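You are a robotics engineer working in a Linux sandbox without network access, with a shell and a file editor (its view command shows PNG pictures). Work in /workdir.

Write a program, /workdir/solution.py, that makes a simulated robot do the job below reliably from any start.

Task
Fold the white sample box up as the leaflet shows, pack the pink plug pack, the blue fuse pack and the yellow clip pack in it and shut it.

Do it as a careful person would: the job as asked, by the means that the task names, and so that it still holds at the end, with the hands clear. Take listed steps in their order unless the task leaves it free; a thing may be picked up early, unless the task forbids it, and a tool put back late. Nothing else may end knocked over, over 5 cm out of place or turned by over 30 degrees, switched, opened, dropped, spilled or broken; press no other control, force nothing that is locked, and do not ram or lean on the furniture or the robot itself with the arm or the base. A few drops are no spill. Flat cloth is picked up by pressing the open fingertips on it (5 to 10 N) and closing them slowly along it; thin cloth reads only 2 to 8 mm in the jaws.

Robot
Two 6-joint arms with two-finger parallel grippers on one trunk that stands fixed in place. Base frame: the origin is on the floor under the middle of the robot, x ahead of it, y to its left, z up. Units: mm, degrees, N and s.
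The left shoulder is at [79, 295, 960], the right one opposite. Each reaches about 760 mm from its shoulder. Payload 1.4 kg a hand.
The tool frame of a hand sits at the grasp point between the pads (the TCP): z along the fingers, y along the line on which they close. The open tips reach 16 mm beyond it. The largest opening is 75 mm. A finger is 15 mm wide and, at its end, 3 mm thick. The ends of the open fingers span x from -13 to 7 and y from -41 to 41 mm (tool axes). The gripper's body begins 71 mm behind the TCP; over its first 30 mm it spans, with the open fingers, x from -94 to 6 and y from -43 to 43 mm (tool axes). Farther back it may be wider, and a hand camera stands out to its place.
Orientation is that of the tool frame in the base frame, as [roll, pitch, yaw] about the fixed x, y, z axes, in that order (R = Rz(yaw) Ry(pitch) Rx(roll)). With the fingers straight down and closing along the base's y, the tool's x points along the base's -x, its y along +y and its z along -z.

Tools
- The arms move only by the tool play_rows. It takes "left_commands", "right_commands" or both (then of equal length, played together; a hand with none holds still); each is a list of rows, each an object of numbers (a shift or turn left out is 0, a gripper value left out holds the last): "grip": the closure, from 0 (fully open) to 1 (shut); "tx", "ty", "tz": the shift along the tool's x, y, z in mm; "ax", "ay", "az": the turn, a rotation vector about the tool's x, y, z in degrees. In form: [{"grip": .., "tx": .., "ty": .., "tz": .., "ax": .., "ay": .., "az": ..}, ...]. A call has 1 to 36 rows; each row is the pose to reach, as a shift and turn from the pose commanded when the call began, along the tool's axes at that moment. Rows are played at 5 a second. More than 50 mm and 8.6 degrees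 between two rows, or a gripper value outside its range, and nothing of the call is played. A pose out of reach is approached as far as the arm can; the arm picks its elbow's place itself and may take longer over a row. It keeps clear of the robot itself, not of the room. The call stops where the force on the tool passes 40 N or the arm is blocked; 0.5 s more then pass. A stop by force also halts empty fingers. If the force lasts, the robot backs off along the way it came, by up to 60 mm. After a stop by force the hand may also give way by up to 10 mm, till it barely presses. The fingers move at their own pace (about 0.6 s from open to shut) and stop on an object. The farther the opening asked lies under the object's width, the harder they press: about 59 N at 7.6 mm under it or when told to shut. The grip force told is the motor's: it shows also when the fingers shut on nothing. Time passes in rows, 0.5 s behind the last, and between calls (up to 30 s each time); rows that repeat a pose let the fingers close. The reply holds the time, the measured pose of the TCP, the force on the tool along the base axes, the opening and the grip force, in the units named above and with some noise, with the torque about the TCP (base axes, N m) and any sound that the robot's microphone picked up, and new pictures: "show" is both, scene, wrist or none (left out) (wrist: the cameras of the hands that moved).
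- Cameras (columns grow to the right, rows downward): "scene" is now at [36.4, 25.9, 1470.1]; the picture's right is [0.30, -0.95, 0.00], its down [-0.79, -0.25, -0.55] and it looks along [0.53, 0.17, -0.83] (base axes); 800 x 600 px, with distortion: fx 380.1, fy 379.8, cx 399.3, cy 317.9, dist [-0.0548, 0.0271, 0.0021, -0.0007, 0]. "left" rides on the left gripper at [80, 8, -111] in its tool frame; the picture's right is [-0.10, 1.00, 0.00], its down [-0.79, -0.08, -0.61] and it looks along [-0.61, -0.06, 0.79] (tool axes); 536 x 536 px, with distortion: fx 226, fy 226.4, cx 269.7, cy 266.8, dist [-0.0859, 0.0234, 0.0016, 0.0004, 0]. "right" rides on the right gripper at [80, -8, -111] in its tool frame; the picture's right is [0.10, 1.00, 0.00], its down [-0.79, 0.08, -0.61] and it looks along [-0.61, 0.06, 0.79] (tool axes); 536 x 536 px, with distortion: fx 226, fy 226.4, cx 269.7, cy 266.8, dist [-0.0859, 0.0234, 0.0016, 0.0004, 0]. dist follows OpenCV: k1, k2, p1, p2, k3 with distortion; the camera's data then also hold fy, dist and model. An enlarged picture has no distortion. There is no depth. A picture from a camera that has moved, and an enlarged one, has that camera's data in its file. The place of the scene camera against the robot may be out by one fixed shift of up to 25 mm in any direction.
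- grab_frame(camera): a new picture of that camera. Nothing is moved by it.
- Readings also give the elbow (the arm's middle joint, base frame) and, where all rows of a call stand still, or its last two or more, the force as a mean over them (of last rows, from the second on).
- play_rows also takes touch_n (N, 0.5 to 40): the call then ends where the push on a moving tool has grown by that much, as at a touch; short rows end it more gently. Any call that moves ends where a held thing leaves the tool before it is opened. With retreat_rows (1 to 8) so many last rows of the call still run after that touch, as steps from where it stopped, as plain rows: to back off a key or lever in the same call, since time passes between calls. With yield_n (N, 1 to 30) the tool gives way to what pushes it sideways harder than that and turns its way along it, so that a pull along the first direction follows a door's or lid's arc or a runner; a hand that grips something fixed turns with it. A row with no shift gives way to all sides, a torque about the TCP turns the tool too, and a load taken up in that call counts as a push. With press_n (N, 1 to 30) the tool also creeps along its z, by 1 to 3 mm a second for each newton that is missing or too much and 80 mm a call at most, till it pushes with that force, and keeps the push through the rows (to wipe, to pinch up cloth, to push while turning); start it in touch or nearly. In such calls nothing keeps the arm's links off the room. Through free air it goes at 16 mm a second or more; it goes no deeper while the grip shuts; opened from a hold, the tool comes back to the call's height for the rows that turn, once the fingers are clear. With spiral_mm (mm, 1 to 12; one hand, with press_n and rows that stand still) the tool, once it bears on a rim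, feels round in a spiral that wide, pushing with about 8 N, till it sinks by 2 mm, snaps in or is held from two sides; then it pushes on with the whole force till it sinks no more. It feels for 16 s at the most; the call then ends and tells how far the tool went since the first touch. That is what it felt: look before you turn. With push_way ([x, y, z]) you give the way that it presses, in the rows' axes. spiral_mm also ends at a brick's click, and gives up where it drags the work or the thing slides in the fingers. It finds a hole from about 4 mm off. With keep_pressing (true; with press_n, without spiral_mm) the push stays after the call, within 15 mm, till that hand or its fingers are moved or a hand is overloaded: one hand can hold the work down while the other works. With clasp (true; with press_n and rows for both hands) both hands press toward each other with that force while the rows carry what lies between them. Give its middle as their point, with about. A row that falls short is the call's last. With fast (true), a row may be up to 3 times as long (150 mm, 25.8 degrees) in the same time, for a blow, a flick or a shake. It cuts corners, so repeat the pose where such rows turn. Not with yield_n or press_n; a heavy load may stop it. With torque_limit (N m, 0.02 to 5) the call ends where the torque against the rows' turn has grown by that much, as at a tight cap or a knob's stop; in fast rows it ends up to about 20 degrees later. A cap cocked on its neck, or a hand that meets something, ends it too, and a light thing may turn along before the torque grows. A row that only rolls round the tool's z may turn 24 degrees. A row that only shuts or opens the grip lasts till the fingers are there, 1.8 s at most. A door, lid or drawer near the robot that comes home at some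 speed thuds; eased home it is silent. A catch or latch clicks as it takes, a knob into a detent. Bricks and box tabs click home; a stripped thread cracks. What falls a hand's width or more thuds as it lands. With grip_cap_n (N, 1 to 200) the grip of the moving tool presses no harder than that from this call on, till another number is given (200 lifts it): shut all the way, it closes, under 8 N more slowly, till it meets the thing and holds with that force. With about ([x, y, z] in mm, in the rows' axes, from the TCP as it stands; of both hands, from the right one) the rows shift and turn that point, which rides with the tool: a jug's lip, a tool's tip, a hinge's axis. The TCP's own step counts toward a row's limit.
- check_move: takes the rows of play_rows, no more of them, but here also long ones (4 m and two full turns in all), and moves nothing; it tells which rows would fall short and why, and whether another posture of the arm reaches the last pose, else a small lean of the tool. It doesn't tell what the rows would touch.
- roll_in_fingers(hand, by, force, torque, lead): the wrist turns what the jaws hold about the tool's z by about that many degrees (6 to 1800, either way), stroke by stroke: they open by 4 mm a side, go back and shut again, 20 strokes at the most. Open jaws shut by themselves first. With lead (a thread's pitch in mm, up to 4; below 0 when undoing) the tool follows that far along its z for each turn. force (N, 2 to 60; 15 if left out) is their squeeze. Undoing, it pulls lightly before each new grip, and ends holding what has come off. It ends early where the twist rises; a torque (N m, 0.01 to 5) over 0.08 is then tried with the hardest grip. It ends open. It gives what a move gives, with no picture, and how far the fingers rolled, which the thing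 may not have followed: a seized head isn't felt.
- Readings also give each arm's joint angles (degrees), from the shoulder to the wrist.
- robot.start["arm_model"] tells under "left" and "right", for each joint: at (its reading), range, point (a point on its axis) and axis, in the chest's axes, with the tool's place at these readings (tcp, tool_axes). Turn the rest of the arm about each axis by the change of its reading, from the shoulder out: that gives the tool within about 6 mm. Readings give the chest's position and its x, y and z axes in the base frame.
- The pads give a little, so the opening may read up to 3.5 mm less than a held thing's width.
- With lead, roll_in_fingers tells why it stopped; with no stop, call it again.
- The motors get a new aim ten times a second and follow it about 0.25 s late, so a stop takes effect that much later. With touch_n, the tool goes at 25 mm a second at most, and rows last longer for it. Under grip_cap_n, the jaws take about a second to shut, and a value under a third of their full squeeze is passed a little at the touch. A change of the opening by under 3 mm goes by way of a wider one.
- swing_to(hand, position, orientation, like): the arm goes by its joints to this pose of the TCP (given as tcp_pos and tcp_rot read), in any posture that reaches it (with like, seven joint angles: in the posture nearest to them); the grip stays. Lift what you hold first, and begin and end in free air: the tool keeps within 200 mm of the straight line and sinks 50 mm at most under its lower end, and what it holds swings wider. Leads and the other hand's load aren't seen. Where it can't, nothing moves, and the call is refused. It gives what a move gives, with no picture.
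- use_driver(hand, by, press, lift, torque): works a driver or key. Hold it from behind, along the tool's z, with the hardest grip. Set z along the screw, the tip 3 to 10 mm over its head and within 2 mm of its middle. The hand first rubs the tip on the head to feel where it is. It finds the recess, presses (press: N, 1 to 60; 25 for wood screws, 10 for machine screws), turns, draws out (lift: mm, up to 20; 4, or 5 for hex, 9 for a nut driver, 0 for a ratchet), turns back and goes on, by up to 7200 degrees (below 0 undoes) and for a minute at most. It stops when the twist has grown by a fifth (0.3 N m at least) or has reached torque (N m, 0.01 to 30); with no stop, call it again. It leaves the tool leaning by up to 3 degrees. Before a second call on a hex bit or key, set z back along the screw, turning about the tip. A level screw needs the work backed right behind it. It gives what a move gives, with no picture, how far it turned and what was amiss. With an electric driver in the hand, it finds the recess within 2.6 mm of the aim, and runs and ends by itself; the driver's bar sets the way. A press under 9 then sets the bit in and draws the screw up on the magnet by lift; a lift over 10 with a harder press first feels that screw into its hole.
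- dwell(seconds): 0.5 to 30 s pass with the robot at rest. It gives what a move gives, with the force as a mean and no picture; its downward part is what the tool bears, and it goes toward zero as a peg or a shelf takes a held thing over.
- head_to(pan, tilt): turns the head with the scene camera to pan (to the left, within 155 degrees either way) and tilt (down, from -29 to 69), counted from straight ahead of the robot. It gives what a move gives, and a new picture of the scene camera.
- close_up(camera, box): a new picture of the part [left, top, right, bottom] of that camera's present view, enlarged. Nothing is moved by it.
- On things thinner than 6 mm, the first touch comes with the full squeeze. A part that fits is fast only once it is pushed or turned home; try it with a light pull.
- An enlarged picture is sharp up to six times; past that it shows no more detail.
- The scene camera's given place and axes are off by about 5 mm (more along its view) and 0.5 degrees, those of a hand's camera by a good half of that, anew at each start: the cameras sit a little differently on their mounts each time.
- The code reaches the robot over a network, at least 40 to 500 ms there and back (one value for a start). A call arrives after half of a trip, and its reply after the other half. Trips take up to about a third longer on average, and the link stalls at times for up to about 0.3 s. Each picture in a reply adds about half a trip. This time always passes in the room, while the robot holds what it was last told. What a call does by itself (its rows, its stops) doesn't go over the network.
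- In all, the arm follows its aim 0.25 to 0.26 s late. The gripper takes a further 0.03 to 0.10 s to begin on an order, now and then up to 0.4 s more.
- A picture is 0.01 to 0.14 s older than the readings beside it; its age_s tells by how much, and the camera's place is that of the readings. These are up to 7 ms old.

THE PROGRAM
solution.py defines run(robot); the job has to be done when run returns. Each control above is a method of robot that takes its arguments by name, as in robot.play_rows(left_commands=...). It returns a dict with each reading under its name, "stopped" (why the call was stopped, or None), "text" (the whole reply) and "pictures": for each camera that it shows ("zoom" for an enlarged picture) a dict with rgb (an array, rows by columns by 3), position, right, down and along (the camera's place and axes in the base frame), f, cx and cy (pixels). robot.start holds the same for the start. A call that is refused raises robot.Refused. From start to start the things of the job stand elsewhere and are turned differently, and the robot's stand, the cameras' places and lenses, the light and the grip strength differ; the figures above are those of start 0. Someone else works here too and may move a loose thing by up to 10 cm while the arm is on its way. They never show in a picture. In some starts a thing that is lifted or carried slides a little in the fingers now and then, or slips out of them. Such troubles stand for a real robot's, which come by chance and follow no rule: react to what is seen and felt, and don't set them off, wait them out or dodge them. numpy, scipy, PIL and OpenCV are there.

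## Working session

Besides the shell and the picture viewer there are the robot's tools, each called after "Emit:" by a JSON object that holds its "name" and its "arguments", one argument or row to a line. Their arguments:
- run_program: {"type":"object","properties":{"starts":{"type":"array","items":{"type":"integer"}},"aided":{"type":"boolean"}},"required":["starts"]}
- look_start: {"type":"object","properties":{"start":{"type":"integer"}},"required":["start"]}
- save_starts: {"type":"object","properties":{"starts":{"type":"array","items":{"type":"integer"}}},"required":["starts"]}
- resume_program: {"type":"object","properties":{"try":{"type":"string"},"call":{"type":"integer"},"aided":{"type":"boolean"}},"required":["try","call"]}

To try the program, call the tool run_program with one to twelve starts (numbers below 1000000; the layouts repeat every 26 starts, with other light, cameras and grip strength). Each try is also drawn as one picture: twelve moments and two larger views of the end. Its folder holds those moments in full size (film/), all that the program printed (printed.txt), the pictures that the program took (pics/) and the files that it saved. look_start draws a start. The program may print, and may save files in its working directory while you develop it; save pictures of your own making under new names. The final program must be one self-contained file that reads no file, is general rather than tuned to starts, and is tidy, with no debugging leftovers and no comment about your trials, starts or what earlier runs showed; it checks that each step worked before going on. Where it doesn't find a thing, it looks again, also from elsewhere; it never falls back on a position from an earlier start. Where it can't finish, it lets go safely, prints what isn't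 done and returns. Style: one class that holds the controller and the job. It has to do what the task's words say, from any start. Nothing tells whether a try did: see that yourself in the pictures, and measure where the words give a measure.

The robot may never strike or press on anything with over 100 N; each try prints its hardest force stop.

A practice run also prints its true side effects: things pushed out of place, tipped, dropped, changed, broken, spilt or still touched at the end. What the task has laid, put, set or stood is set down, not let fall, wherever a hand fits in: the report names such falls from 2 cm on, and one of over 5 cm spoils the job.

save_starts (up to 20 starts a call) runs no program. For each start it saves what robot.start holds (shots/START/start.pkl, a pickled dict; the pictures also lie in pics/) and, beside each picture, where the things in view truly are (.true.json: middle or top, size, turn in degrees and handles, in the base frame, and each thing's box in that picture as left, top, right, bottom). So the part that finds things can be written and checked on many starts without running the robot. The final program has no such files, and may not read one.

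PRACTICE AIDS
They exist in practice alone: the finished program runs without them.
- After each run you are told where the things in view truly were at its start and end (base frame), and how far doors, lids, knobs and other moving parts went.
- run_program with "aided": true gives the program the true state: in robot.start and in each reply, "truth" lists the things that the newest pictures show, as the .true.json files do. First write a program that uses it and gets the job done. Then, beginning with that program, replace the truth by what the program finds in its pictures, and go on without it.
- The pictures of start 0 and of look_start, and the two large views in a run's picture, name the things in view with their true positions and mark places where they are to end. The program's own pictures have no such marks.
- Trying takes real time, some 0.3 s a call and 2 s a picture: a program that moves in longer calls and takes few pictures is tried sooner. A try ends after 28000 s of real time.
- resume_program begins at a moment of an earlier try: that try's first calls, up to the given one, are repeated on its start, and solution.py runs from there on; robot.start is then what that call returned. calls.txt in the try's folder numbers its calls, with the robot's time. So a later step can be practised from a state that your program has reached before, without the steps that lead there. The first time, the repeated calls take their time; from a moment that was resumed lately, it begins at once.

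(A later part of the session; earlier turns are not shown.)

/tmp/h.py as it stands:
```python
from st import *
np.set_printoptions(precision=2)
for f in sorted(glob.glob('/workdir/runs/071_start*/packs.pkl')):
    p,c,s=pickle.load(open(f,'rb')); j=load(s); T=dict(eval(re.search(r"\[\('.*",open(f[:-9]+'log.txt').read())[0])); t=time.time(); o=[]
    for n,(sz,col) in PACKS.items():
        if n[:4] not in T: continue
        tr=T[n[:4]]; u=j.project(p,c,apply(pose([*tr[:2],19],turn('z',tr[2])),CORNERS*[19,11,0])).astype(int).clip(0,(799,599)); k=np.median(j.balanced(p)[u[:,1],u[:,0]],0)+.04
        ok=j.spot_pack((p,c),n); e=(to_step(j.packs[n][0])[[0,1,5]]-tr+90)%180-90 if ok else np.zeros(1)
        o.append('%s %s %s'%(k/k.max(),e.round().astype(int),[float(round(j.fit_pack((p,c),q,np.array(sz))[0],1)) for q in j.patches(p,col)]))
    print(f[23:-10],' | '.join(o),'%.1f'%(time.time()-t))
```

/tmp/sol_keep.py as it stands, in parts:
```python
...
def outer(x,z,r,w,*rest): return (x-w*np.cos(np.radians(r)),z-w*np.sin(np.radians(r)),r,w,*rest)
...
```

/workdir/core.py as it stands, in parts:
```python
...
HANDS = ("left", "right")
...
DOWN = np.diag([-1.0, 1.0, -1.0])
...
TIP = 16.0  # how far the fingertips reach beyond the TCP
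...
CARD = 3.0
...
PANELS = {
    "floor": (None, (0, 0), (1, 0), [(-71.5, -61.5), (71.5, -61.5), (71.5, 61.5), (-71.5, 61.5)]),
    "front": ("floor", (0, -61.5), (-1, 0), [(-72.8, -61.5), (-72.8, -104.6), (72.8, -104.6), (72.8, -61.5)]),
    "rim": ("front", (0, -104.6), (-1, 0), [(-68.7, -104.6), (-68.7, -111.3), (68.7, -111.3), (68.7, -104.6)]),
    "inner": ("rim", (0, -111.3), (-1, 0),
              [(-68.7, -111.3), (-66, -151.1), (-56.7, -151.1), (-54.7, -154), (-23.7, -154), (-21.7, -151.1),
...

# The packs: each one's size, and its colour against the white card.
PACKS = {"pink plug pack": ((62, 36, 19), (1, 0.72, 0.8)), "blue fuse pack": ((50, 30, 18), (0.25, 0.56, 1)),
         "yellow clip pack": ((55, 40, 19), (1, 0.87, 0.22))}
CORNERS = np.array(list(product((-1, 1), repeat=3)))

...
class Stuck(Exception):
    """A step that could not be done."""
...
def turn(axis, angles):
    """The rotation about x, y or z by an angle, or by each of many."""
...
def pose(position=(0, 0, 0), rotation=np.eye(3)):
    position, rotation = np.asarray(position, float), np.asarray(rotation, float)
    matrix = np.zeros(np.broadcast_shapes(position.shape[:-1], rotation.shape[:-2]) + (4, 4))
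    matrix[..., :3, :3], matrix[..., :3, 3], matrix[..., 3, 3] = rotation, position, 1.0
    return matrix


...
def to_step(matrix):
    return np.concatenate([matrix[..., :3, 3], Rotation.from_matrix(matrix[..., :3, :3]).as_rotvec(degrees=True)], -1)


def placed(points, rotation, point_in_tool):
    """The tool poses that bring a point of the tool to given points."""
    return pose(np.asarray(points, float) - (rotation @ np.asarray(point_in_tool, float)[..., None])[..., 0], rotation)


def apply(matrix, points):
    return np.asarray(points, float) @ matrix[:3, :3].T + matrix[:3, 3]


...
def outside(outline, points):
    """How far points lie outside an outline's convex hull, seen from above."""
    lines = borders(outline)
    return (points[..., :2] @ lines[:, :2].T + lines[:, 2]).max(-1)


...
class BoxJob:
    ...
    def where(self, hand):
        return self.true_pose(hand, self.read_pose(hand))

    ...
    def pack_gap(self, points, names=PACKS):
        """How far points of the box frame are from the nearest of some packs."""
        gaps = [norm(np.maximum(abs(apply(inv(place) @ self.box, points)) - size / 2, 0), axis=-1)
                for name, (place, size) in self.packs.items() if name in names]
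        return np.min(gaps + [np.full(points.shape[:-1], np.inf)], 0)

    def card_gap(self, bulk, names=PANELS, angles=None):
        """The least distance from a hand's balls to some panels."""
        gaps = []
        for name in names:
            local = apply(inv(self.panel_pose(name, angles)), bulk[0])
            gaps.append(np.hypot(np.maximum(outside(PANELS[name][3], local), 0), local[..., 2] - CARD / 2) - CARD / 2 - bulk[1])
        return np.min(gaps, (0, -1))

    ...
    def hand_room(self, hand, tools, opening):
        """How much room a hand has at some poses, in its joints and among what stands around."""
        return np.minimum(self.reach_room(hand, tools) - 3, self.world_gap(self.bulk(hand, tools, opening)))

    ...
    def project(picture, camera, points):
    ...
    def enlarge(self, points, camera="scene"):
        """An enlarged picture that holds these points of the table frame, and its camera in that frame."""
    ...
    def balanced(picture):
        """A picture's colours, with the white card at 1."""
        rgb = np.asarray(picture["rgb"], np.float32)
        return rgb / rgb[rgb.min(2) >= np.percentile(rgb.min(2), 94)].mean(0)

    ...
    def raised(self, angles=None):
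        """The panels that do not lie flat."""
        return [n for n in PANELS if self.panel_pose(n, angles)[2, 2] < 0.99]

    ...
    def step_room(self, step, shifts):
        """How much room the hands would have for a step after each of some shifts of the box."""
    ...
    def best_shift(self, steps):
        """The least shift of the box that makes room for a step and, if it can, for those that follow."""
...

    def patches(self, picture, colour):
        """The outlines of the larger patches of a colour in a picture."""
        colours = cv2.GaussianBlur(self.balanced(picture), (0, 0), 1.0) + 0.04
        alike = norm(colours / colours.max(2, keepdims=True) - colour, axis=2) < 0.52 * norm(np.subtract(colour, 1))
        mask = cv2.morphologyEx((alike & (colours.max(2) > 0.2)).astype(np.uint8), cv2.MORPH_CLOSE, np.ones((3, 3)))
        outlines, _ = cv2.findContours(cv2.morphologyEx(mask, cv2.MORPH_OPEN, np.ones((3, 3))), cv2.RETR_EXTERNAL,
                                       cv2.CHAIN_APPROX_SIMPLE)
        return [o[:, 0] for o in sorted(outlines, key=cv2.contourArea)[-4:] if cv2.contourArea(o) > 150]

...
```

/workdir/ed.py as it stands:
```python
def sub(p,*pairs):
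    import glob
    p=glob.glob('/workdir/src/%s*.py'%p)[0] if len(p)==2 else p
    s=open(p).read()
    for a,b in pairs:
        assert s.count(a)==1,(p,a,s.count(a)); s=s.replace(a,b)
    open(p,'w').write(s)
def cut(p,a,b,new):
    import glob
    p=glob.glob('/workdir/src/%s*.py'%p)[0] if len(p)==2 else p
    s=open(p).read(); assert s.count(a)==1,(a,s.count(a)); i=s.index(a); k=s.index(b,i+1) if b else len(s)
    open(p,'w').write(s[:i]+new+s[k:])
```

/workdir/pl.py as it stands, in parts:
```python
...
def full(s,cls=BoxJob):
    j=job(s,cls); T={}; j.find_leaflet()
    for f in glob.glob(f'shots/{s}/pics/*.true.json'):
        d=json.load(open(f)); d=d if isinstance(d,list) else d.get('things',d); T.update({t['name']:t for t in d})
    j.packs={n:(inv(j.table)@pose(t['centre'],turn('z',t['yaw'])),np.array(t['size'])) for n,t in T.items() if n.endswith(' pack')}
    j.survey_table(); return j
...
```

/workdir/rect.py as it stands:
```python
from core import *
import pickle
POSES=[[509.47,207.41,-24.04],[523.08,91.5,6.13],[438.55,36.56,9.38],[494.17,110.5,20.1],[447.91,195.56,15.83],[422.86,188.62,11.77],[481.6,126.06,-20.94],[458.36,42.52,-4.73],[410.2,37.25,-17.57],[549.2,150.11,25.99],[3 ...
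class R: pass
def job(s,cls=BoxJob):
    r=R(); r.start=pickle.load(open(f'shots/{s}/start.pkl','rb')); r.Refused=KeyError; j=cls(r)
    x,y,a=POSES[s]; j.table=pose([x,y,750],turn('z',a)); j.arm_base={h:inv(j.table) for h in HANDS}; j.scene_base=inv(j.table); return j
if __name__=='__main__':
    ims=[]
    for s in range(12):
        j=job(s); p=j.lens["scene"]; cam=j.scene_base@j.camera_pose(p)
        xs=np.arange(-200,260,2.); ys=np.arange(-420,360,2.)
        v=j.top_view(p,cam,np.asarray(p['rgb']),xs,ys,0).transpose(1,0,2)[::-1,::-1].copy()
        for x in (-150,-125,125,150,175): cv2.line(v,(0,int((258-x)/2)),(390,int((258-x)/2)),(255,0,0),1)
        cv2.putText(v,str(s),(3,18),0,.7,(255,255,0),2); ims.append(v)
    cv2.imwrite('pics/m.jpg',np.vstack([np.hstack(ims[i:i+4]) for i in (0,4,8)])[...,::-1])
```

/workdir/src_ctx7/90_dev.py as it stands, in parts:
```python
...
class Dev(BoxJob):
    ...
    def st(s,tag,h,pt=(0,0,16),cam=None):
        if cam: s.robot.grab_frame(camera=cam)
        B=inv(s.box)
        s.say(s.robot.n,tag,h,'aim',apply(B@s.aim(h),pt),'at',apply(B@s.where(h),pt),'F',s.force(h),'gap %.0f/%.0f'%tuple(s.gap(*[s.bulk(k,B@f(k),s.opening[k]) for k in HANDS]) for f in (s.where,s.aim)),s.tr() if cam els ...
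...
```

View /workdir/pics/m.jpg

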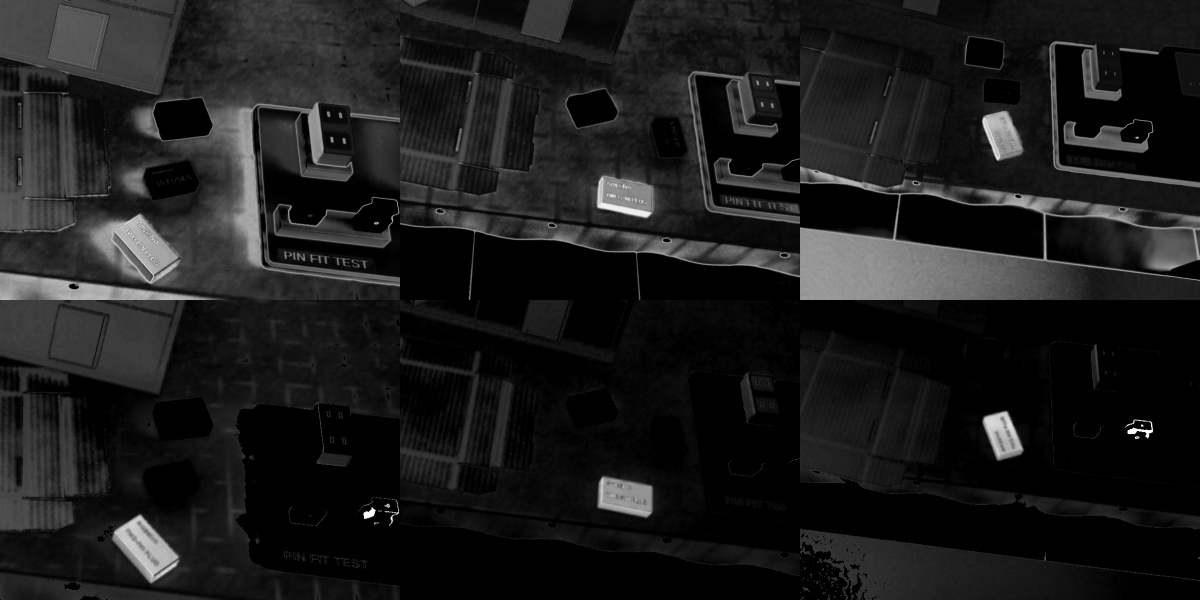

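```bash
cd /workdir && cat > /tmp/e.py <<'E'
from ed import *
cut('00','# The packs: each','CORNERS =','''# The packs: each one's size, and two mixes of red, green and blue that are both large for its colour alone.
PACKS = {"pink plug pack": ((62, 36, 19), [(2, -2, 0), (0, -5, 6)]),
         "blue fuse pack": ((50, 30, 18), [(-1, 0, 1), (0, -2, 2)]),
         "yellow clip pack": ((55, 40, 19), [(0, 0.8, -0.8), (-2, 3, 0)])}
# Where they go in the box, each with its turn; mirrored will do as well. They have to leave room for the wings and flap.
BERTHS = {"pink plug pack": (25, 23, 0), "blue fuse pack": (26, -23, 0), "yellow clip pack": (-36, 3, 90)}
STOWAGE = [(-63.5, -48), (63.5, -48), (63.5, 56), (-63.5, 56)]
''')
cut('60','    def patches(',None,'''    def patches(self, picture, mixes):
        """The outlines of the patches of a colour in a picture, drawn more and less strictly."""
        strength = (cv2.GaussianBlur(self.balanced(picture), (0, 0), 1.0) @ np.transpose(mixes)).min(2)
        for least in (0.11, 0.18, 0.28):
            mask = cv2.morphologyEx((strength > least).astype(np.uint8), cv2.MORPH_CLOSE, np.ones((3, 3)))
            mask = cv2.morphologyEx(mask, cv2.MORPH_OPEN, np.ones((5, 5)))
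            yield from (cv2.convexHull(o)[:, 0] for o in cv2.findContours(mask, cv2.RETR_LIST, cv2.CHAIN_APPROX_SIMPLE)[0])

    def fit_pack(self, view, outline, size):
        """By how much a pack of some size misses an outline at best, and its place then.

        The lower part of the pack may be hidden by a wall of the box.
        """
        picture, camera = view
        ways = turn("z", np.arange(0, 360, 10))[:, :2, 0].T
        ray = camera[:3, :3] @ [*((outline.min(0) + outline.max(0)) / 2 - (picture["cx"], picture["cy"])), picture["f"]]
        middle = camera[:3, 3] + ray * (size[2] / 2 - camera[2, 3]) / ray[2]
        height = size[2] / 2 + CARD * (outside(PANELS["floor"][3], apply(inv(self.box), middle)) < 0)
        scale = (middle - camera[:3, 3]) @ camera[:3, 2] / picture["f"]
        if not 600 < cv2.contourArea(outline) * scale * abs(scale) < 5000:
            return np.inf, None

        def misfit(guess):
            x, y, yaw, hidden = guess
            corners = np.maximum(CORNERS * size / 2, (-99, -99, min(abs(hidden), size[2]) - size[2] / 2))
            pixels = self.project(picture, camera, corners @ turn("z", yaw).T + (x, y, height))
            return np.r_[((pixels @ ways).max(0) - (outline @ ways).max(0)) * scale, 0.3 * hidden]

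        fit = min((least_squares(misfit, [*middle[:2], yaw, 2], max_nfev=25) for yaw in (10, 70, 130)), key=lambda f: f.cost)
        return np.sqrt((fit.fun ** 2).mean()), pose([*fit.x[:2], height], turn("z", fit.x[2]))

    def spot_pack(self, view, name, within=np.inf):
        """Find a pack in a view, lying flat or on edge within some way of its last place; False if it isn't there."""
        (length, width, depth), mixes = PACKS[name]
        fits = []
        for outline in self.patches(view[0], mixes):
            for doubt, size in ((0, (length, width, depth)), (0.7, (length, depth, width))):
                miss, place = self.fit_pack(view, outline, np.array(size))
                if miss + doubt < 2.4 and (name not in self.packs or norm((place - self.packs[name][0])[:2, 3]) < within):
                    fits.append((miss + doubt, place, np.array(size)))
        if fits:
            self.packs[name] = min(fits, key=lambda f: f[0])[1:]
        return bool(fits)

    def find_packs(self, names):
        """Look for some packs where they were last or before the box, then all around it, then from either side."""
        around = [(x, y, 0) for x in (-230, 230) for y in (-450, 260)]
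        likely = [apply(self.packs[n][0], CORNERS * (50, 50, 10)) if n in self.packs else
                  [(x, y, 0) for x in (-200, 200) for y in (-380, -120)] for n in names]
        for points, camera in ((np.vstack(likely), "scene"), (around, "scene"), (around, "right"), (around, "left")):
            view = self.enlarge(points, camera)
            names = [n for n in names if not self.spot_pack(view, n)]
            if not names:
                return
        raise Stuck("the %s was not found" % names[0])

    def stowed(self, name):
        place, size = self.packs[name]
        return outside(STOWAGE, apply(inv(self.box) @ place, CORNERS * size / 2)).max() < 0 and size[2] < size[1]

    def grasp_room(self, hand, name, tools, width):
        """How much room a hand has around a pack, at some poses and over them."""
        bulk = self.bulk(hand, tools, width + 12)
        others = self.pack_gap(bulk[0], [n for n in PACKS if n != name]) - bulk[1]
        return np.min([self.hand_room(hand, tools, width), self.hand_room(hand, pose([0, 0, 55]) @ tools, width),
                       2 * others.min(-1) + 4, 2 * self.card_gap(bulk, self.raised())], 0)

    def plan_carry(self, name, start, goals):
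        """The best way to bring a pack from a place to one of some others: its merit, hand, grasp, width and goal."""
        size = self.packs[name][1]
        spin, lean, tilt = (a.ravel() for a in np.meshgrid((0, 180, 90, 270), range(-24, 43, 6), (0, -7, 7)))
        rotations, widths = turn("z", spin) @ turn("x", tilt) @ turn("y", -lean) @ DOWN, np.where(spin % 180, size[0], size[1])
        lowest = (rotations[:, 2] @ [(7, -6), (0, 0), (7, 7)]).min(1)
        grasps = placed(np.outer(4 - size[2] / 2 - lowest + 0.4 * abs(tilt), (0, 0, 1)), rotations, (-2, 0, TIP - 7))
        costs = 0.08 * abs(lean) + 0.5 * abs(tilt) + 0.3 * (widths - size[1])
        plans, goals = [], np.concatenate([goals, goals @ pose(rotation=turn("z", 180))])
        for hand in HANDS:
            picks = self.grasp_room(hand, name, start @ grasps, size[1])
            picks[spin % 180 > 0] = self.grasp_room(hand, name, start @ grasps[spin % 180 > 0], size[0])
            for k in np.argsort(costs - np.minimum(picks, 14)):
                if not plans or min(picks[k], 14) - costs[k] > plans[-1][0]:
                    merits = np.minimum(self.grasp_room(hand, name, goals @ grasps[k], widths[k]), min(picks[k], 14)) - costs[k]
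                    if not plans or merits.max() > plans[-1][0]:
                        plans.append((merits.max(), hand, grasps[k], widths[k], goals[merits.argmax()]))
        return plans[-1]

''')
E
python3 /tmp/e.py; sed -i 's/\[float(round(j.fit_pack((p,c),q,np.array(sz))\[0\],1)) for q in j.patches(p,col)\]/sorted(float(round(j.fit_pack((p,c),q,np.array(sz))[0],1)) for q in j.patches(p,col))[:4]/; s/k\/k.max(),//; s/%s %s %s/%s %s/' /tmp/h.py; python3 /tmp/h.py | sed 's/  */ /g'
cat > /tmp/k.py <<'E'
from pl import *
S={}
for s in range(13):
    j=full(s); j.angle['near side']=78; o=[]
    def need(*st):
        r=j.step_room(st[0],pose()[None])[0]
        for _ in range(2):
          if r<=0: j.box=j.box@j.best_shift(st); r=j.step_room(st[0],pose()[None])[0]; o.append('%s>%s %.0f'%(st[0],to_step(j.box)[[0,1,5]],r))
    need('far side','far front ear','front'); j.angle['far side']=78
    for e in ('far back ear','near back ear','far front ear','near front ear'): need(e,'far front ear','front'); j.angle[e]=90
    need('rim','front'); need('front'); j.angle.update({'front':90,'rim':90,'inner':90,'near side':89,'far side':89})
    need('near wing','flap','far wing'); j.angle['near wing']=90; need('far wing','flap'); j.angle['far wing']=90; need('flap'); j.angle['flap']=60
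    j.robot=None; S[s]=j.__dict__; print(s,*o)
pickle.dump(S,open('/tmp/prepack.pkl','wb'))
E
python3 /tmp/k.py | sed 's/  */ /g'
```

```text
0 [-2 1 0] [0.6, 0.8, 1.3, inf] | [1 1 2] [0.5, 0.9, 1.1, 3.7] | [0 2 0] [0.4, 0.7, 1.2, 14.7] 1.4
1 [-3 2 -1] [0.6, 0.9, 1.9, 5.7] | [-3 1 -1] [0.8, 1.1, 1.3, 3.7] | [-2 1 -1] [1.0, 1.1, 1.3, 9.9] 1.5
10 [-3 2 -1] [0.4, 0.6, 1.5, inf] | [-2 0 -1] [0.4, 0.6, 1.1, 5.2] | [-1 0 1] [0.5, 0.9, 1.4, 4.9] 1.5
3 [-2 3 0] [0.6, 0.8, 1.4, inf] | [ 0 1 -2] [1.5, 1.6, 1.8, 3.5] | [-1 1 -1] [0.4, 0.8, 1.1, 11.8] 1.2
5 [0 2 0] [0.5, 0.7, 1.3, inf] | [0 3 1] [0.3, 0.6, 1.1, 4.4] | [0 3 0] [0.6, 1.0, 1.4, 8.9] 1.3
7 [-2 4 0] [0.3, 0.6, 1.2, inf] | [-2 3 -2] [0.4, 0.7, 1.4, 3.6] | [-2 2 -1] [0.4, 0.7, 1.5, 8.1] 1.2
0 far side>[ -36. -105. 6.] 23 near wing>[ -36. -105. 0.] 14
1 far side>[-24. 15. 6.] 33 far front ear>[-48. 12. 6.] 16 near wing>[ 3. -12. 6.] 15
2
3 far front ear>[-36. 15. 0.] 13 near wing>[-12. 0. 0.] 29
4 far front ear>[-72. 30. 0.] 30 near wing>[-24. -15. 0.] 10
5 front>[-12. -15. 0.] 15
6 far side>[-36. -15. 6.] 18
7
8
9 far front ear>[-96. 45. 0.] -3 far front ear>[-96. 45. -6.] 10 near wing>[-28. 8. -6.] 15
10
11
12 far side>[-48. 15. 24.] 109 far front ear>[-65. 24. 18.] 11 near wing>[ 27. -25. 18.] 13
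```

```bash
cd /workdir && ls && wc -l src/*.py && cat b && cat build.py && cat ed.py
```

```text
a_.py
b
ba.pkl
ba.py
ba2.py
build.py
cal2.py
core.py
dev.py
dry.py
ed.py
exp
kin.py
lg
log.txt
mont.py
off.py
pics
pl.py
rect.py
replay.py
runs
shots
solution.py
src
src_ctx6
src_ctx7
st.py
start0
stiff.py
top.py
vt.py
vt2.py
vt3.py
wm
  217 src/00_head.py
  164 src/10_arm.py
  124 src/15_room.py
  267 src/20_see.py
  151 src/25_look.py
   71 src/30_hold.py
   82 src/35_shift.py
  121 src/40_fold.py
   90 src/45_ears.py
   67 src/50_front.py
   88 src/60_packs.py
  112 src/90_dev.py
 1554 total
#!/bin/sh
# ./b eN [run call] [grep]
cd /workdir; rm -f /tmp/dry/*
if [ -n "$2" ] && [ "$2" != - ]; then
 d=$(ls -d runs/$2_*); f=/tmp/state.pkl; python3 -c "
import pickle
g=open('$d/states.pkl','rb'); r=None
try:
    while True:
        k,s=pickle.load(g)
        if k==$3: r=s
except EOFError: open('$f','wb').write(r)
" || exit 1
 python3 build.py exp/$1.py $f
else python3 build.py exp/$1.py; fi && python3 dry.py $4
import sys,glob,base64
parts=sorted(glob.glob('src/[0-8]*.py'))
src=''.join(open(p).read() for p in parts)
if len(sys.argv)>1:
    src+='\n'+open('src/90_dev.py').read()
    src+='\nSTATE=%r\n'%(base64.b64encode(open(sys.argv[2],'rb').read()).decode() if len(sys.argv)>2 else None)
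    src+=open(sys.argv[1]).read()
    src+='''
_run=run
def run(robot):
    try: _run(robot)
    except Stuck as e: print('STUCK',e)
'''
else: src=src.rstrip()+'\n\n\ndef run(robot):\n    BoxJob(robot).run()\n'
compile(src,'solution.py','exec')
open('solution.py','w').write(src)
open('core.py','w').write(''.join(open(p).read() for p in parts))
def sub(p,*pairs):
    import glob
    p=glob.glob('/workdir/src/%s*.py'%p)[0] if len(p)==2 else p
    s=open(p).read()
    for a,b in pairs:
        assert s.count(a)==1,(p,a,s.count(a)); s=s.replace(a,b)
    open(p,'w').write(s)
def cut(p,a,b,new):
    import glob
    p=glob.glob('/workdir/src/%s*.py'%p)[0] if len(p)==2 else p
    s=open(p).read(); assert s.count(a)==1,(a,s.count(a)); i=s.index(a); k=s.index(b,i+1) if b else len(s)
    open(p,'w').write(s[:i]+new+s[k:])
```

```bash
cd /workdir && cat src/00_head.py src/10_arm.py
```

```text
"""Fold the white sample box, pack the three packs in it and shut it.

Frames: "base" is the robot's; "table" lies in the table top where the flat blank was first seen; "box" rides
on the underside of the box's floor, with y toward the lid and z up. Units are mm, degrees and N.
"""
from functools import cache
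from itertools import product

import cv2
import numpy as np
from numpy.linalg import inv, norm
from scipy.ndimage import map_coordinates
from scipy.optimize import least_squares
from scipy.spatial.transform import Rotation

HANDS = ("left", "right")

# The arm's links, and its joints' ranges from the shoulder to the wrist.
SHOULDER_OUT, UPPER_ARM, FOREARM, ELBOW_BEND, WRIST_LINK = 20.0, 264.0, 252.2, 13.76, 74.0
WRIST_TO_TCP = np.array([44.0, 0.0, 166.3])
JOINT_LOW = np.array([-140.0, -88.0, 26.0, -88.0, -88.0, -118.0])
JOINT_HIGH = np.array([140.0, 118.0, 175.0, 88.0, 88.0, 118.0])
JOINT_STIFFNESS = np.array([70.0, 70.0, 45.0, 12.5, 10.5, 10.5])  # N m / rad
JOINT_LAG = np.array([0.16, 0.32, 0.28, 0.24, 0.3, 0.27])  # by which friction keeps a joint short of its aim
MOST_GIVE = 102.0  # a call that ends with the hand much farther than this from its aim counts as blocked
PASSING_GIVE = 160.0
MOST_ROWS = 36
ELBOW_STEPS = (9.0, 18.0)  # a row's most for a stretched and for a bent elbow; faster, its friction reads as a force
DOWN = np.diag([-1.0, 1.0, -1.0])
TRUNK_FRONT, TRUNK_TOP = 168.0, 875.0
LEAFLET_LEAN = 28.0
FULL_OPENING = 75.0
TIP = 16.0  # how far the fingertips reach beyond the TCP
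FINGER_BACK = (-22.0, 0.0, 0.0)  # a point between the fingers' slanted backs

# The blank: each panel's parent, a point on its crease, the crease's axis, and its outline when flat.
CARD = 3.0
CREASE_MOMENT = 1.55  # N mm that bend one mm of crease
PANELS = {
    "floor": (None, (0, 0), (1, 0), [(-71.5, -61.5), (71.5, -61.5), (71.5, 61.5), (-71.5, 61.5)]),
    "front": ("floor", (0, -61.5), (-1, 0), [(-72.8, -61.5), (-72.8, -104.6), (72.8, -104.6), (72.8, -61.5)]),
    "rim": ("front", (0, -104.6), (-1, 0), [(-68.7, -104.6), (-68.7, -111.3), (68.7, -111.3), (68.7, -104.6)]),
    "inner": ("rim", (0, -111.3), (-1, 0),
              [(-68.7, -111.3), (-66, -151.1), (-56.7, -151.1), (-54.7, -154), (-23.7, -154), (-21.7, -151.1),
               (21.7, -151.1), (23.7, -154), (54.7, -154), (56.7, -151.1), (66, -151.1), (68.7, -111.3)]),
    "back": ("floor", (0, 61.5), (1, 0), [(71.5, 61.5), (71.5, 104.7), (-71.5, 104.7), (-71.5, 61.5)]),
    "lid": ("back", (0, 104.7), (1, 0), [(67, 104.7), (67, 217.6), (-67, 217.6), (-67, 104.7)]),
    "flap": ("lid", (0, 217.6), (1, 0), [(62.3, 217.6), (50.7, 252), (-50.7, 252), (-62.3, 217.6)]),
}
for _side, _s in (("far", 1), ("near", -1)):
    for _name, _parent, _point, _axis, _outline in (
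            ("side", "floor", (71.5, 0), (0, -1), [(71.5, -58.2), (114.5, -58.2), (114.5, 58.2), (71.5, 58.2)]),
            ("front ear", _side + " side", (94, -58.2), (-1, 0),
             [(75.6, -58.2), (75.6, -113), (103, -113), (112.6, -93), (112.6, -58.2)]),
            ("back ear", _side + " side", (94, 58.2), (1, 0),
             [(112.6, 58.2), (112.6, 88), (103, 108.4), (75.6, 108.4), (75.6, 58.2)]),
            ("wing", "lid", (67, 161), (0, -1),
             [(67, 111), (74, 112.7), (80, 116.8), (87, 123.7), (94, 134.7), (102, 149), (102, 197.2), (67, 210.2)])):
        PANELS[_side + " " + _name] = (_parent, (_s * _point[0], _point[1]), (_axis[0], _s * _axis[1]),
                                       [(_s * x, y) for x, y in _outline][::_s])
SLOTS = [[(x, -56.5), (x, -52), (x + 37, -52), (x + 37, -56.5)] for x in (-57.5, 20.5)]

# The packs: each one's size, and two mixes of red, green and blue that are both large for its colour alone.
PACKS = {"pink plug pack": ((62, 36, 19), [(2, -2, 0), (0, -5, 6)]),
         "blue fuse pack": ((50, 30, 18), [(-1, 0, 1), (0, -2, 2)]),
         "yellow clip pack": ((55, 40, 19), [(0, 0.8, -0.8), (-2, 3, 0)])}
# Where they go in the box, each with its turn; mirrored will do as well. They have to leave room for the wings and flap.
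BERTHS = {"pink plug pack": (25, 23, 0), "blue fuse pack": (26, -23, 0), "yellow clip pack": (-36, 3, 90)}
STOWAGE = [(-63.5, -48), (63.5, -48), (63.5, 56), (-63.5, 56)]
CORNERS = np.array(list(product((-1, 1), repeat=3)))

# How light things look; two that are only one step apart may look alike.
CUT, BACKGROUND, STEEP, LEVEL = range(4)

# Pinching a panel: its width and the places along its crease that suit; the forces down, inward and of the grip.
PINCHES = {"near side": (43, (0, 22, -22, 45, -45)), "far side": (43, (0, 22, -22, 45, -45)),
           "near wing": (35, (-10, 3, -27)), "far wing": (35, (10, -3, 27)),
           "flap": (34.4, (0, 20, -20, 38, -38)), "rim": (46.5, (0,))}
PINCH_PUSH, PINCH_PULL, PINCH_GRIP = 22.0, 10.0, 15.0
TILTS = (0, 15, -15, 30, -30)
EAR_SWEEPS = (146.0, 138.0)  # of the back and of the front ears

# Strokes across a crease: the inner fingertip's place (outward, up), the inward roll, the opening, the push (inward,
# down), how near the hand has to come, and how many seconds it stays.
LOOSELY = 99.0


def by_outer_tip(out, up, roll, opening, *others):
    return out - opening * np.cos(np.radians(roll)), up - opening * np.sin(np.radians(roll)), roll, opening, *others


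LIFT_FRONT = [(32, 42, -2, 0, 1.5, -4, 7, 0), (20, 53, 6, 0, 3, -3, 7, 0), (11, 59, 8, 0, 3.5, -2, 6, 0),
              (14, 55, 5, 44, 0, 0, LOOSELY, 1), (14, 90, -10, 44, 0, 0, LOOSELY, 0)]
ROLL_OVER = [by_outer_tip(*row) for row in (
    (70, 92, -20, 30, 0, 0, LOOSELY, 0), (85, 50, -48, 20, 0, 0, LOOSELY, 0), (58, 20, -50, 20, 0, 0, 3, 0),
    (40, 27, -50, 20, 2, 0, 6, 0), (25, 33, -50, 20, 3, -1, 7, 0), (14, 35, -50, 20, 4, -1, 7, 0), (5, 35, -48, 30, 5, 0, 4, 0),
    (3.5, 33, -40, 34, 5, 1, 3, 0), (3.5, 31.5, -28, 30.5, 4, 5, 3, 3), (3.5, 31, -12, 27, 3, 8, 4, 5),
    (3.5, 26, 0, 27, 2, 6, LOOSELY, 3), (3.5, 12, 0, 27, 1, 2, LOOSELY, 1), (2.5, 10, 0, 18, 1, 2, LOOSELY, 0.6),
    (2, 10, 0, 13, 1, 2, LOOSELY, 0.6), (-3, 10, 0, 0, 0, 2, LOOSELY, 2), (10, 12, 0, 30, 0, 0, LOOSELY, 0.6),
    (10, 60, 0, 30, 0, 0, LOOSELY, 0))]
PRESS_RIM = [(-3.8, 58, 0, 0, 0, 0, 1.5, 0), (-3.8, 50, 0, 0, 0, 0, 1.5, 0), (-3.8, 46, 0, 0, 0, 2, LOOSELY, 0),
             (-3.8, 46, 0, 0, 0, 10, LOOSELY, 0.4), (-3.8, 46, 0, 0, 0, 22, LOOSELY, 1), (-3.8, 60, 0, 0, 0, 0, LOOSELY, 0)]
STRADDLES = {"front": ([(("right", "front", 1), [LIFT_FRONT[2], ROLL_OVER[2], ROLL_OVER[10], PRESS_RIM[0]])],
                       [(0, -135, 22), (0, 25, 0)])}


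class Stuck(Exception):
    """A step that could not be done."""


class Astray(Stuck):
    """An attempt that was broken off; it may be made again after a new look."""


def other(hand):
    return HANDS[hand == "left"]


def turn(axis, angles):
    """The rotation about x, y or z by an angle, or by each of many."""
    k, angles = "xyz".index(axis), np.radians(angles)
    i, j = (k + 1) % 3, (k + 2) % 3
    matrix = np.zeros(np.shape(angles) + (3, 3))
    matrix[..., k, k], matrix[..., i, i], matrix[..., j, j] = 1.0, np.cos(angles), np.cos(angles)
    matrix[..., j, i], matrix[..., i, j] = np.sin(angles), -np.sin(angles)
    return matrix


def pose(position=(0, 0, 0), rotation=np.eye(3)):
    position, rotation = np.asarray(position, float), np.asarray(rotation, float)
    matrix = np.zeros(np.broadcast_shapes(position.shape[:-1], rotation.shape[:-2]) + (4, 4))
    matrix[..., :3, :3], matrix[..., :3, 3], matrix[..., 3, 3] = rotation, position, 1.0
    return matrix


def from_step(step):
    """The pose of a shift and a rotation vector."""
    step = np.array(step, float)
    return pose(step[..., :3], Rotation.from_rotvec(step[..., 3:], degrees=True).as_matrix())


def to_step(matrix):
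    return np.concatenate([matrix[..., :3, 3], Rotation.from_matrix(matrix[..., :3, :3]).as_rotvec(degrees=True)], -1)


def placed(points, rotation, point_in_tool):
    """The tool poses that bring a point of the tool to given points."""
    return pose(np.asarray(points, float) - (rotation @ np.asarray(point_in_tool, float)[..., None])[..., 0], rotation)


def apply(matrix, points):
    return np.asarray(points, float) @ matrix[:3, :3].T + matrix[:3, 3]


def unit(vectors):
    vectors = np.asarray(vectors, float)
    return vectors / np.maximum(norm(vectors, axis=-1, keepdims=True), 1e-9)


def moved_by(matrices, points):
    """Some points, as each of many poses moves them."""
    return np.asarray(points, float) @ np.swapaxes(matrices[..., :3, :3], -1, -2) + matrices[..., None, :3, 3]


def borders(outline):
    """The lines (a, b, c) around an outline's convex hull, with ax + by + c below zero inside."""
    corners = cv2.convexHull(np.float32(outline)[:, :2].copy())[:, 0].astype(float)
    normals = unit(np.roll(corners, -1, 0) - corners)[:, ::-1] * [1, -1]
    return np.c_[normals, -(corners * normals).sum(1)]


def outside(outline, points):
    """How far points lie outside an outline's convex hull, seen from above."""
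    lines = borders(outline)
    return (points[..., :2] @ lines[:, :2].T + lines[:, 2]).max(-1)


def apart(one, other):
    """How unlike two poses are, with a degree weighed like a millimetre."""
    return norm(to_step(inv(one) @ other))


PARKED = {"left": pose([230, 430, 1000], turn("z", -35) @ DOWN), "right": pose([230, -430, 1000], turn("z", 42) @ DOWN)}


class BoxJob:
    """The controller and the job."""

    def __init__(self, robot):
        self.robot = robot
        self.reading = robot.start
        chest = np.array(robot.start["chest position"])
        self.shoulder = {h: chest + [*robot.start["arm_model"][h]["point"][0][:2], 0.0] for h in HANDS}
        self.command = {h: self.read_pose(h) for h in HANDS}
        self.aimed = {h: self.inverse(h, self.command[h]) for h in HANDS}
        self.lead = {h: np.zeros(6) for h in HANDS}
        self.sag = {h: np.zeros(6) for h in HANDS}
        self.opening = {h: FULL_OPENING for h in HANDS}
        self.holder = None
        self.unsure = set()
        self.joint_error = {h: np.zeros(6) for h in HANDS}
        self.arm_base = {h: pose() for h in HANDS}
        self.mount = {h: inv(self.read_pose(h)) @ self.camera_pose(robot.start["pictures"][h]) for h in HANDS}
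        self.mount_error = {h: np.zeros(6) for h in HANDS}
        self.sightings = {h: [] for h in HANDS}
        self.sighted_at = {}
        self.tip_rays = {}
        self.lens = dict(robot.start["pictures"])
        self.scene_base = pose()
        self.table = pose()
        self.box = pose()
        self.leaflet = pose()
        self.angle = dict.fromkeys(PANELS, 0.0)
        self.ground = self.box_points()
        self.packs = {}
        self.setbacks = 0

    # ---------------------------------------------------------------- the arms

    def read_pose(self, hand):
        roll, pitch, yaw = self.reading[hand + "_tcp_rot"]
        return pose(self.reading[hand + "_tcp_pos"], turn("z", yaw) @ turn("y", pitch) @ turn("x", roll))

    def forward(self, hand, joints):
        """The tool's pose in the base frame at these joint angles."""
        q = np.radians(joints)
        upper, fore, wrist = q[..., 1], q[..., 1] + q[..., 2] - np.radians(ELBOW_BEND), q[..., 1:4].sum(-1)
        out = SHOULDER_OUT + UPPER_ARM * np.sin(upper) + FOREARM * np.sin(fore) + WRIST_LINK * np.sin(wrist)
        up = UPPER_ARM * np.cos(upper) + FOREARM * np.cos(fore) + WRIST_LINK * np.cos(wrist)
        rotation = (turn("z", joints[..., 0]) @ turn("y", np.degrees(wrist)) @ turn("x", joints[..., 4])
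                    @ turn("z", joints[..., 5]))
        centre = self.shoulder[hand] + np.stack([out * np.cos(q[..., 0]), out * np.sin(q[..., 0]), up], -1)
        return pose(centre + rotation @ WRIST_TO_TCP, rotation)

    def inverse(self, hand, poses):
        """The joint angles for poses in the base frame; out of reach, the elbow leaves its range."""
        x, z = poses[..., :3, 0], poses[..., :3, 2]
        centre = poses[..., :3, 3] - poses[..., :3, :3] @ WRIST_TO_TCP - self.shoulder[hand]
        swing = np.arctan2(centre[..., 1], centre[..., 0])
        radial = np.stack([np.cos(swing), np.sin(swing), 0 * swing], -1)
        across = np.cross([0, 0, 1], radial)
        wrist = np.arctan2((z * radial).sum(-1), z[..., 2]) % (2 * np.pi)
        lean = -np.arcsin(np.clip((z * across).sum(-1), -1, 1))
        unrolled = unit(np.cross(across, z))
        roll = np.arctan2((np.cross(unrolled, x) * z).sum(-1), (unrolled * x).sum(-1))
        out = (centre * radial).sum(-1) - SHOULDER_OUT - WRIST_LINK * np.sin(wrist)
        up = centre[..., 2] - WRIST_LINK * np.cos(wrist)
        stretch = (out ** 2 + up ** 2 - UPPER_ARM ** 2 - FOREARM ** 2) / (2 * UPPER_ARM * FOREARM)
        bend = np.arccos(np.clip(stretch, -1, 1)) - np.arccosh(np.maximum(stretch, 1))
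        upper = np.arctan2(out, up) - np.arctan2(FOREARM * np.sin(bend), UPPER_ARM + FOREARM * np.cos(bend))
        elbow = bend + np.radians(ELBOW_BEND)
        return np.degrees(np.stack([swing, upper, elbow, wrist - upper - elbow, lean, roll], -1))

    def true_pose(self, hand, read):
        """Where the tool truly is in the table frame when the motors read this pose."""
        return self.arm_base[hand] @ self.forward(hand, self.inverse(hand, read) + self.joint_error[hand])

    def joints_for(self, hand, poses):
        return self.inverse(hand, inv(self.arm_base[hand]) @ poses) - self.joint_error[hand]

    @staticmethod
    def within_range(joints, margin):
        """The nearest joint angles that the arm can take; an overstretched arm is drawn in along itself."""
        joints = joints + np.maximum(JOINT_LOW[2] + margin - joints[..., 2:3], 0) * [0, -0.49, 1, -0.51, 0, 0]
        return np.clip(joints, JOINT_LOW + margin, JOINT_HIGH - margin)

    def where(self, hand):
        return self.true_pose(hand, self.read_pose(hand))

    def aim(self, hand):
        return self.arm_base[hand] @ self.forward(hand, self.aimed[hand] + self.joint_error[hand])

    def force(self, hand):
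        """The force on the tool along the box's axes."""
        force = self.reading.get(hand + "_mean force") or self.reading[hand + "_wrist_force"]
        return (self.table @ self.box)[:3, :3].T @ force

    def pushing(self, hand, tools, forces, point_in_tool=(0, 0, TIP), most=MOST_GIVE):
        """The poses to ask for so that the soft arm stays at poses and pushes with forces, both in the box frame."""
        frame = inv(self.box) @ self.arm_base[hand]
        joints = self.inverse(hand, inv(frame) @ tools)
        nudged = frame @ self.forward(hand, joints[..., None, :] + np.vstack([np.zeros(6), np.eye(6)]) * 0.01)
        tips = nudged[..., :3, 3] + (nudged[..., :3, :3] * np.asarray(point_in_tool)[..., None, None, :]).sum(-1)
        levers = (tips[..., 1:, :] - tips[..., :1, :]) / 1000 / np.radians(0.01)
        turns = (levers * np.asarray(forces, float)[..., None, :]).sum(-1) / JOINT_STIFFNESS
        give = 950 * norm((levers * turns[..., None]).sum(-2), axis=-1, keepdims=True)
        return frame @ self.forward(hand, joints + np.degrees(turns) / np.maximum(give / most, 1))

    @staticmethod
    def spread(start, poses, step, angle=7.0):
        """Poses along straight lines through the given ones, at most a row apart."""
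        rows = []
        for goal in poses:
            whole = to_step(inv(start) @ goal)
            count = max(1, int(np.ceil(max(norm(whole[:3]) / step, norm(whole[3:]) / angle) - 0.05)))
            rows += list(start @ from_step(np.outer(np.arange(1, count + 1) / count, whole)))
            start = goal
        return rows

    def rows_for(self, hand, tools, step, openings):
        """The motor poses and grips of the rows that lead through poses in the box frame.

        The motors are asked for a little more than the aim, against sag and friction; the last aim and lead are
        returned too.
        """
        rows, grips, last, aimed, lead = [self.command[hand]], [], self.aim(hand), self.aimed[hand], self.lead[hand]
        for tool, width in zip(self.box @ np.array(tools), np.broadcast_to(openings, len(tools))):
            for joints in self.within_range(self.joints_for(hand, np.array(self.spread(last, [tool], step))), 0.5):
                parts = 1 + int(abs(joints - aimed)[2] / np.interp(joints[2], (40, 80), ELBOW_STEPS))
                for change in [(joints - aimed) / parts] * parts:
                    aimed = aimed + change
                    lead = lead + (JOINT_LAG * np.sign(change) - self.sag[hand] - lead) * (1 - np.exp(-abs(change)))
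                    rows += self.spread(rows[-1], [self.forward(hand, aimed + lead)], 47.0, 8.1)
            grips, last = grips + [1 - float(width) / FULL_OPENING] * (len(rows) - 1 - len(grips)), tool
        return rows[1:], grips, aimed, lead

    def move(self, hand, tools, step=30.0, opening=None, rest=0, **options):
        """Lead a hand through poses in the box frame, with one opening or one for each; False if it was stopped."""
        rows, grips, aimed, lead = self.rows_for(hand, list(tools) or [inv(self.box) @ self.aim(hand)], step,
                                                 self.opening[hand] if opening is None else opening)
        rows, grips = np.array(rows + rows[-1:] * rest), grips + grips[-1:] * rest
        self.opening[hand] = (1 - grips[-1]) * FULL_OPENING
        for first in range(0, len(rows), MOST_ROWS):
            steps = to_step(inv(self.command[hand]) @ rows[first:first + MOST_ROWS]).tolist()
            commands = [dict(zip(("tx", "ty", "tz", "ax", "ay", "az"), s), grip=g) for s, g in zip(steps, grips[first:])]
            self.reading = self.robot.play_rows(**{hand + "_commands": commands}, **options)
            self.command[hand], self.aimed[hand], self.lead[hand] = rows[first:first + MOST_ROWS][-1], aimed, lead
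            if self.reading["stopped"] or hand + " hand out of reach" in self.reading["text"]:
                self.commanded(hand, self.read_pose(hand))
                self.unsure.add(hand)
            if self.reading["stopped"]:
                return False
        return True

    def push(self, hand, *course, **options):
        """Move a hand, and break the attempt off if it is stopped."""
        if not self.move(hand, *course, **options):
            raise Astray("the %s hand was stopped" % hand)

    def wait(self, seconds):
        self.reading = self.robot.dwell(seconds=seconds)

    def commanded(self, hand, command):
        self.command[hand], self.lead[hand] = command, -self.sag[hand]
        self.aimed[hand] = self.inverse(hand, command) + self.sag[hand]

    def swing(self, hand, goal):
        """Go by the joints to a pose in the base frame; False if the arm finds no way."""
        angles = Rotation.from_matrix(goal[:3, :3]).as_euler("xyz", degrees=True)
        try:
            self.reading = self.robot.swing_to(hand=hand, position=goal[:3, 3].tolist(), orientation=angles.tolist())
        except self.robot.Refused:
            return False
        self.commanded(hand, self.read_pose(hand) if self.reading["stopped"] else goal)
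        self.unsure.discard(hand)
        return True

    def regain(self, hand):
        """After a stop it isn't known which pose the rows count from; set it anew, a little higher."""
        for _ in range(3):
            joints = self.within_range(self.inverse(hand, pose([0, 0, 10]) @ self.read_pose(hand)), 3)
            if self.swing(hand, self.forward(hand, joints)):
                return
            self.move(hand, [pose([0, 0, 30]) @ inv(self.box) @ self.where(hand)])

    def tip(self, hand):
        """Where the middle between a hand's fingertips is in the box frame."""
        return apply(inv(self.box) @ self.where(hand), (0, 0, TIP))

    def settle(self, hand, within):
        """In free air, learn how the arm sags, and make up for what the fingertips are still off their aim."""
        for attempt in range(5):
            short = np.clip(self.aimed[hand] - self.inverse(hand, self.read_pose(hand)), -1, 1)
            off = norm(apply(inv(self.box) @ self.aim(hand), (0, 0, TIP)) - self.tip(hand))
            self.sag[hand] = self.sag[hand] - 0.25 * short * (attempt == 0 and hand not in self.unsure)
            if off < within:
                return
            if off > 20 or hand in self.unsure:
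                raise Astray("the %s hand did not get to its place" % hand)
            self.lead[hand] = self.lead[hand] + 0.8 * short
            self.move(hand, [])
```

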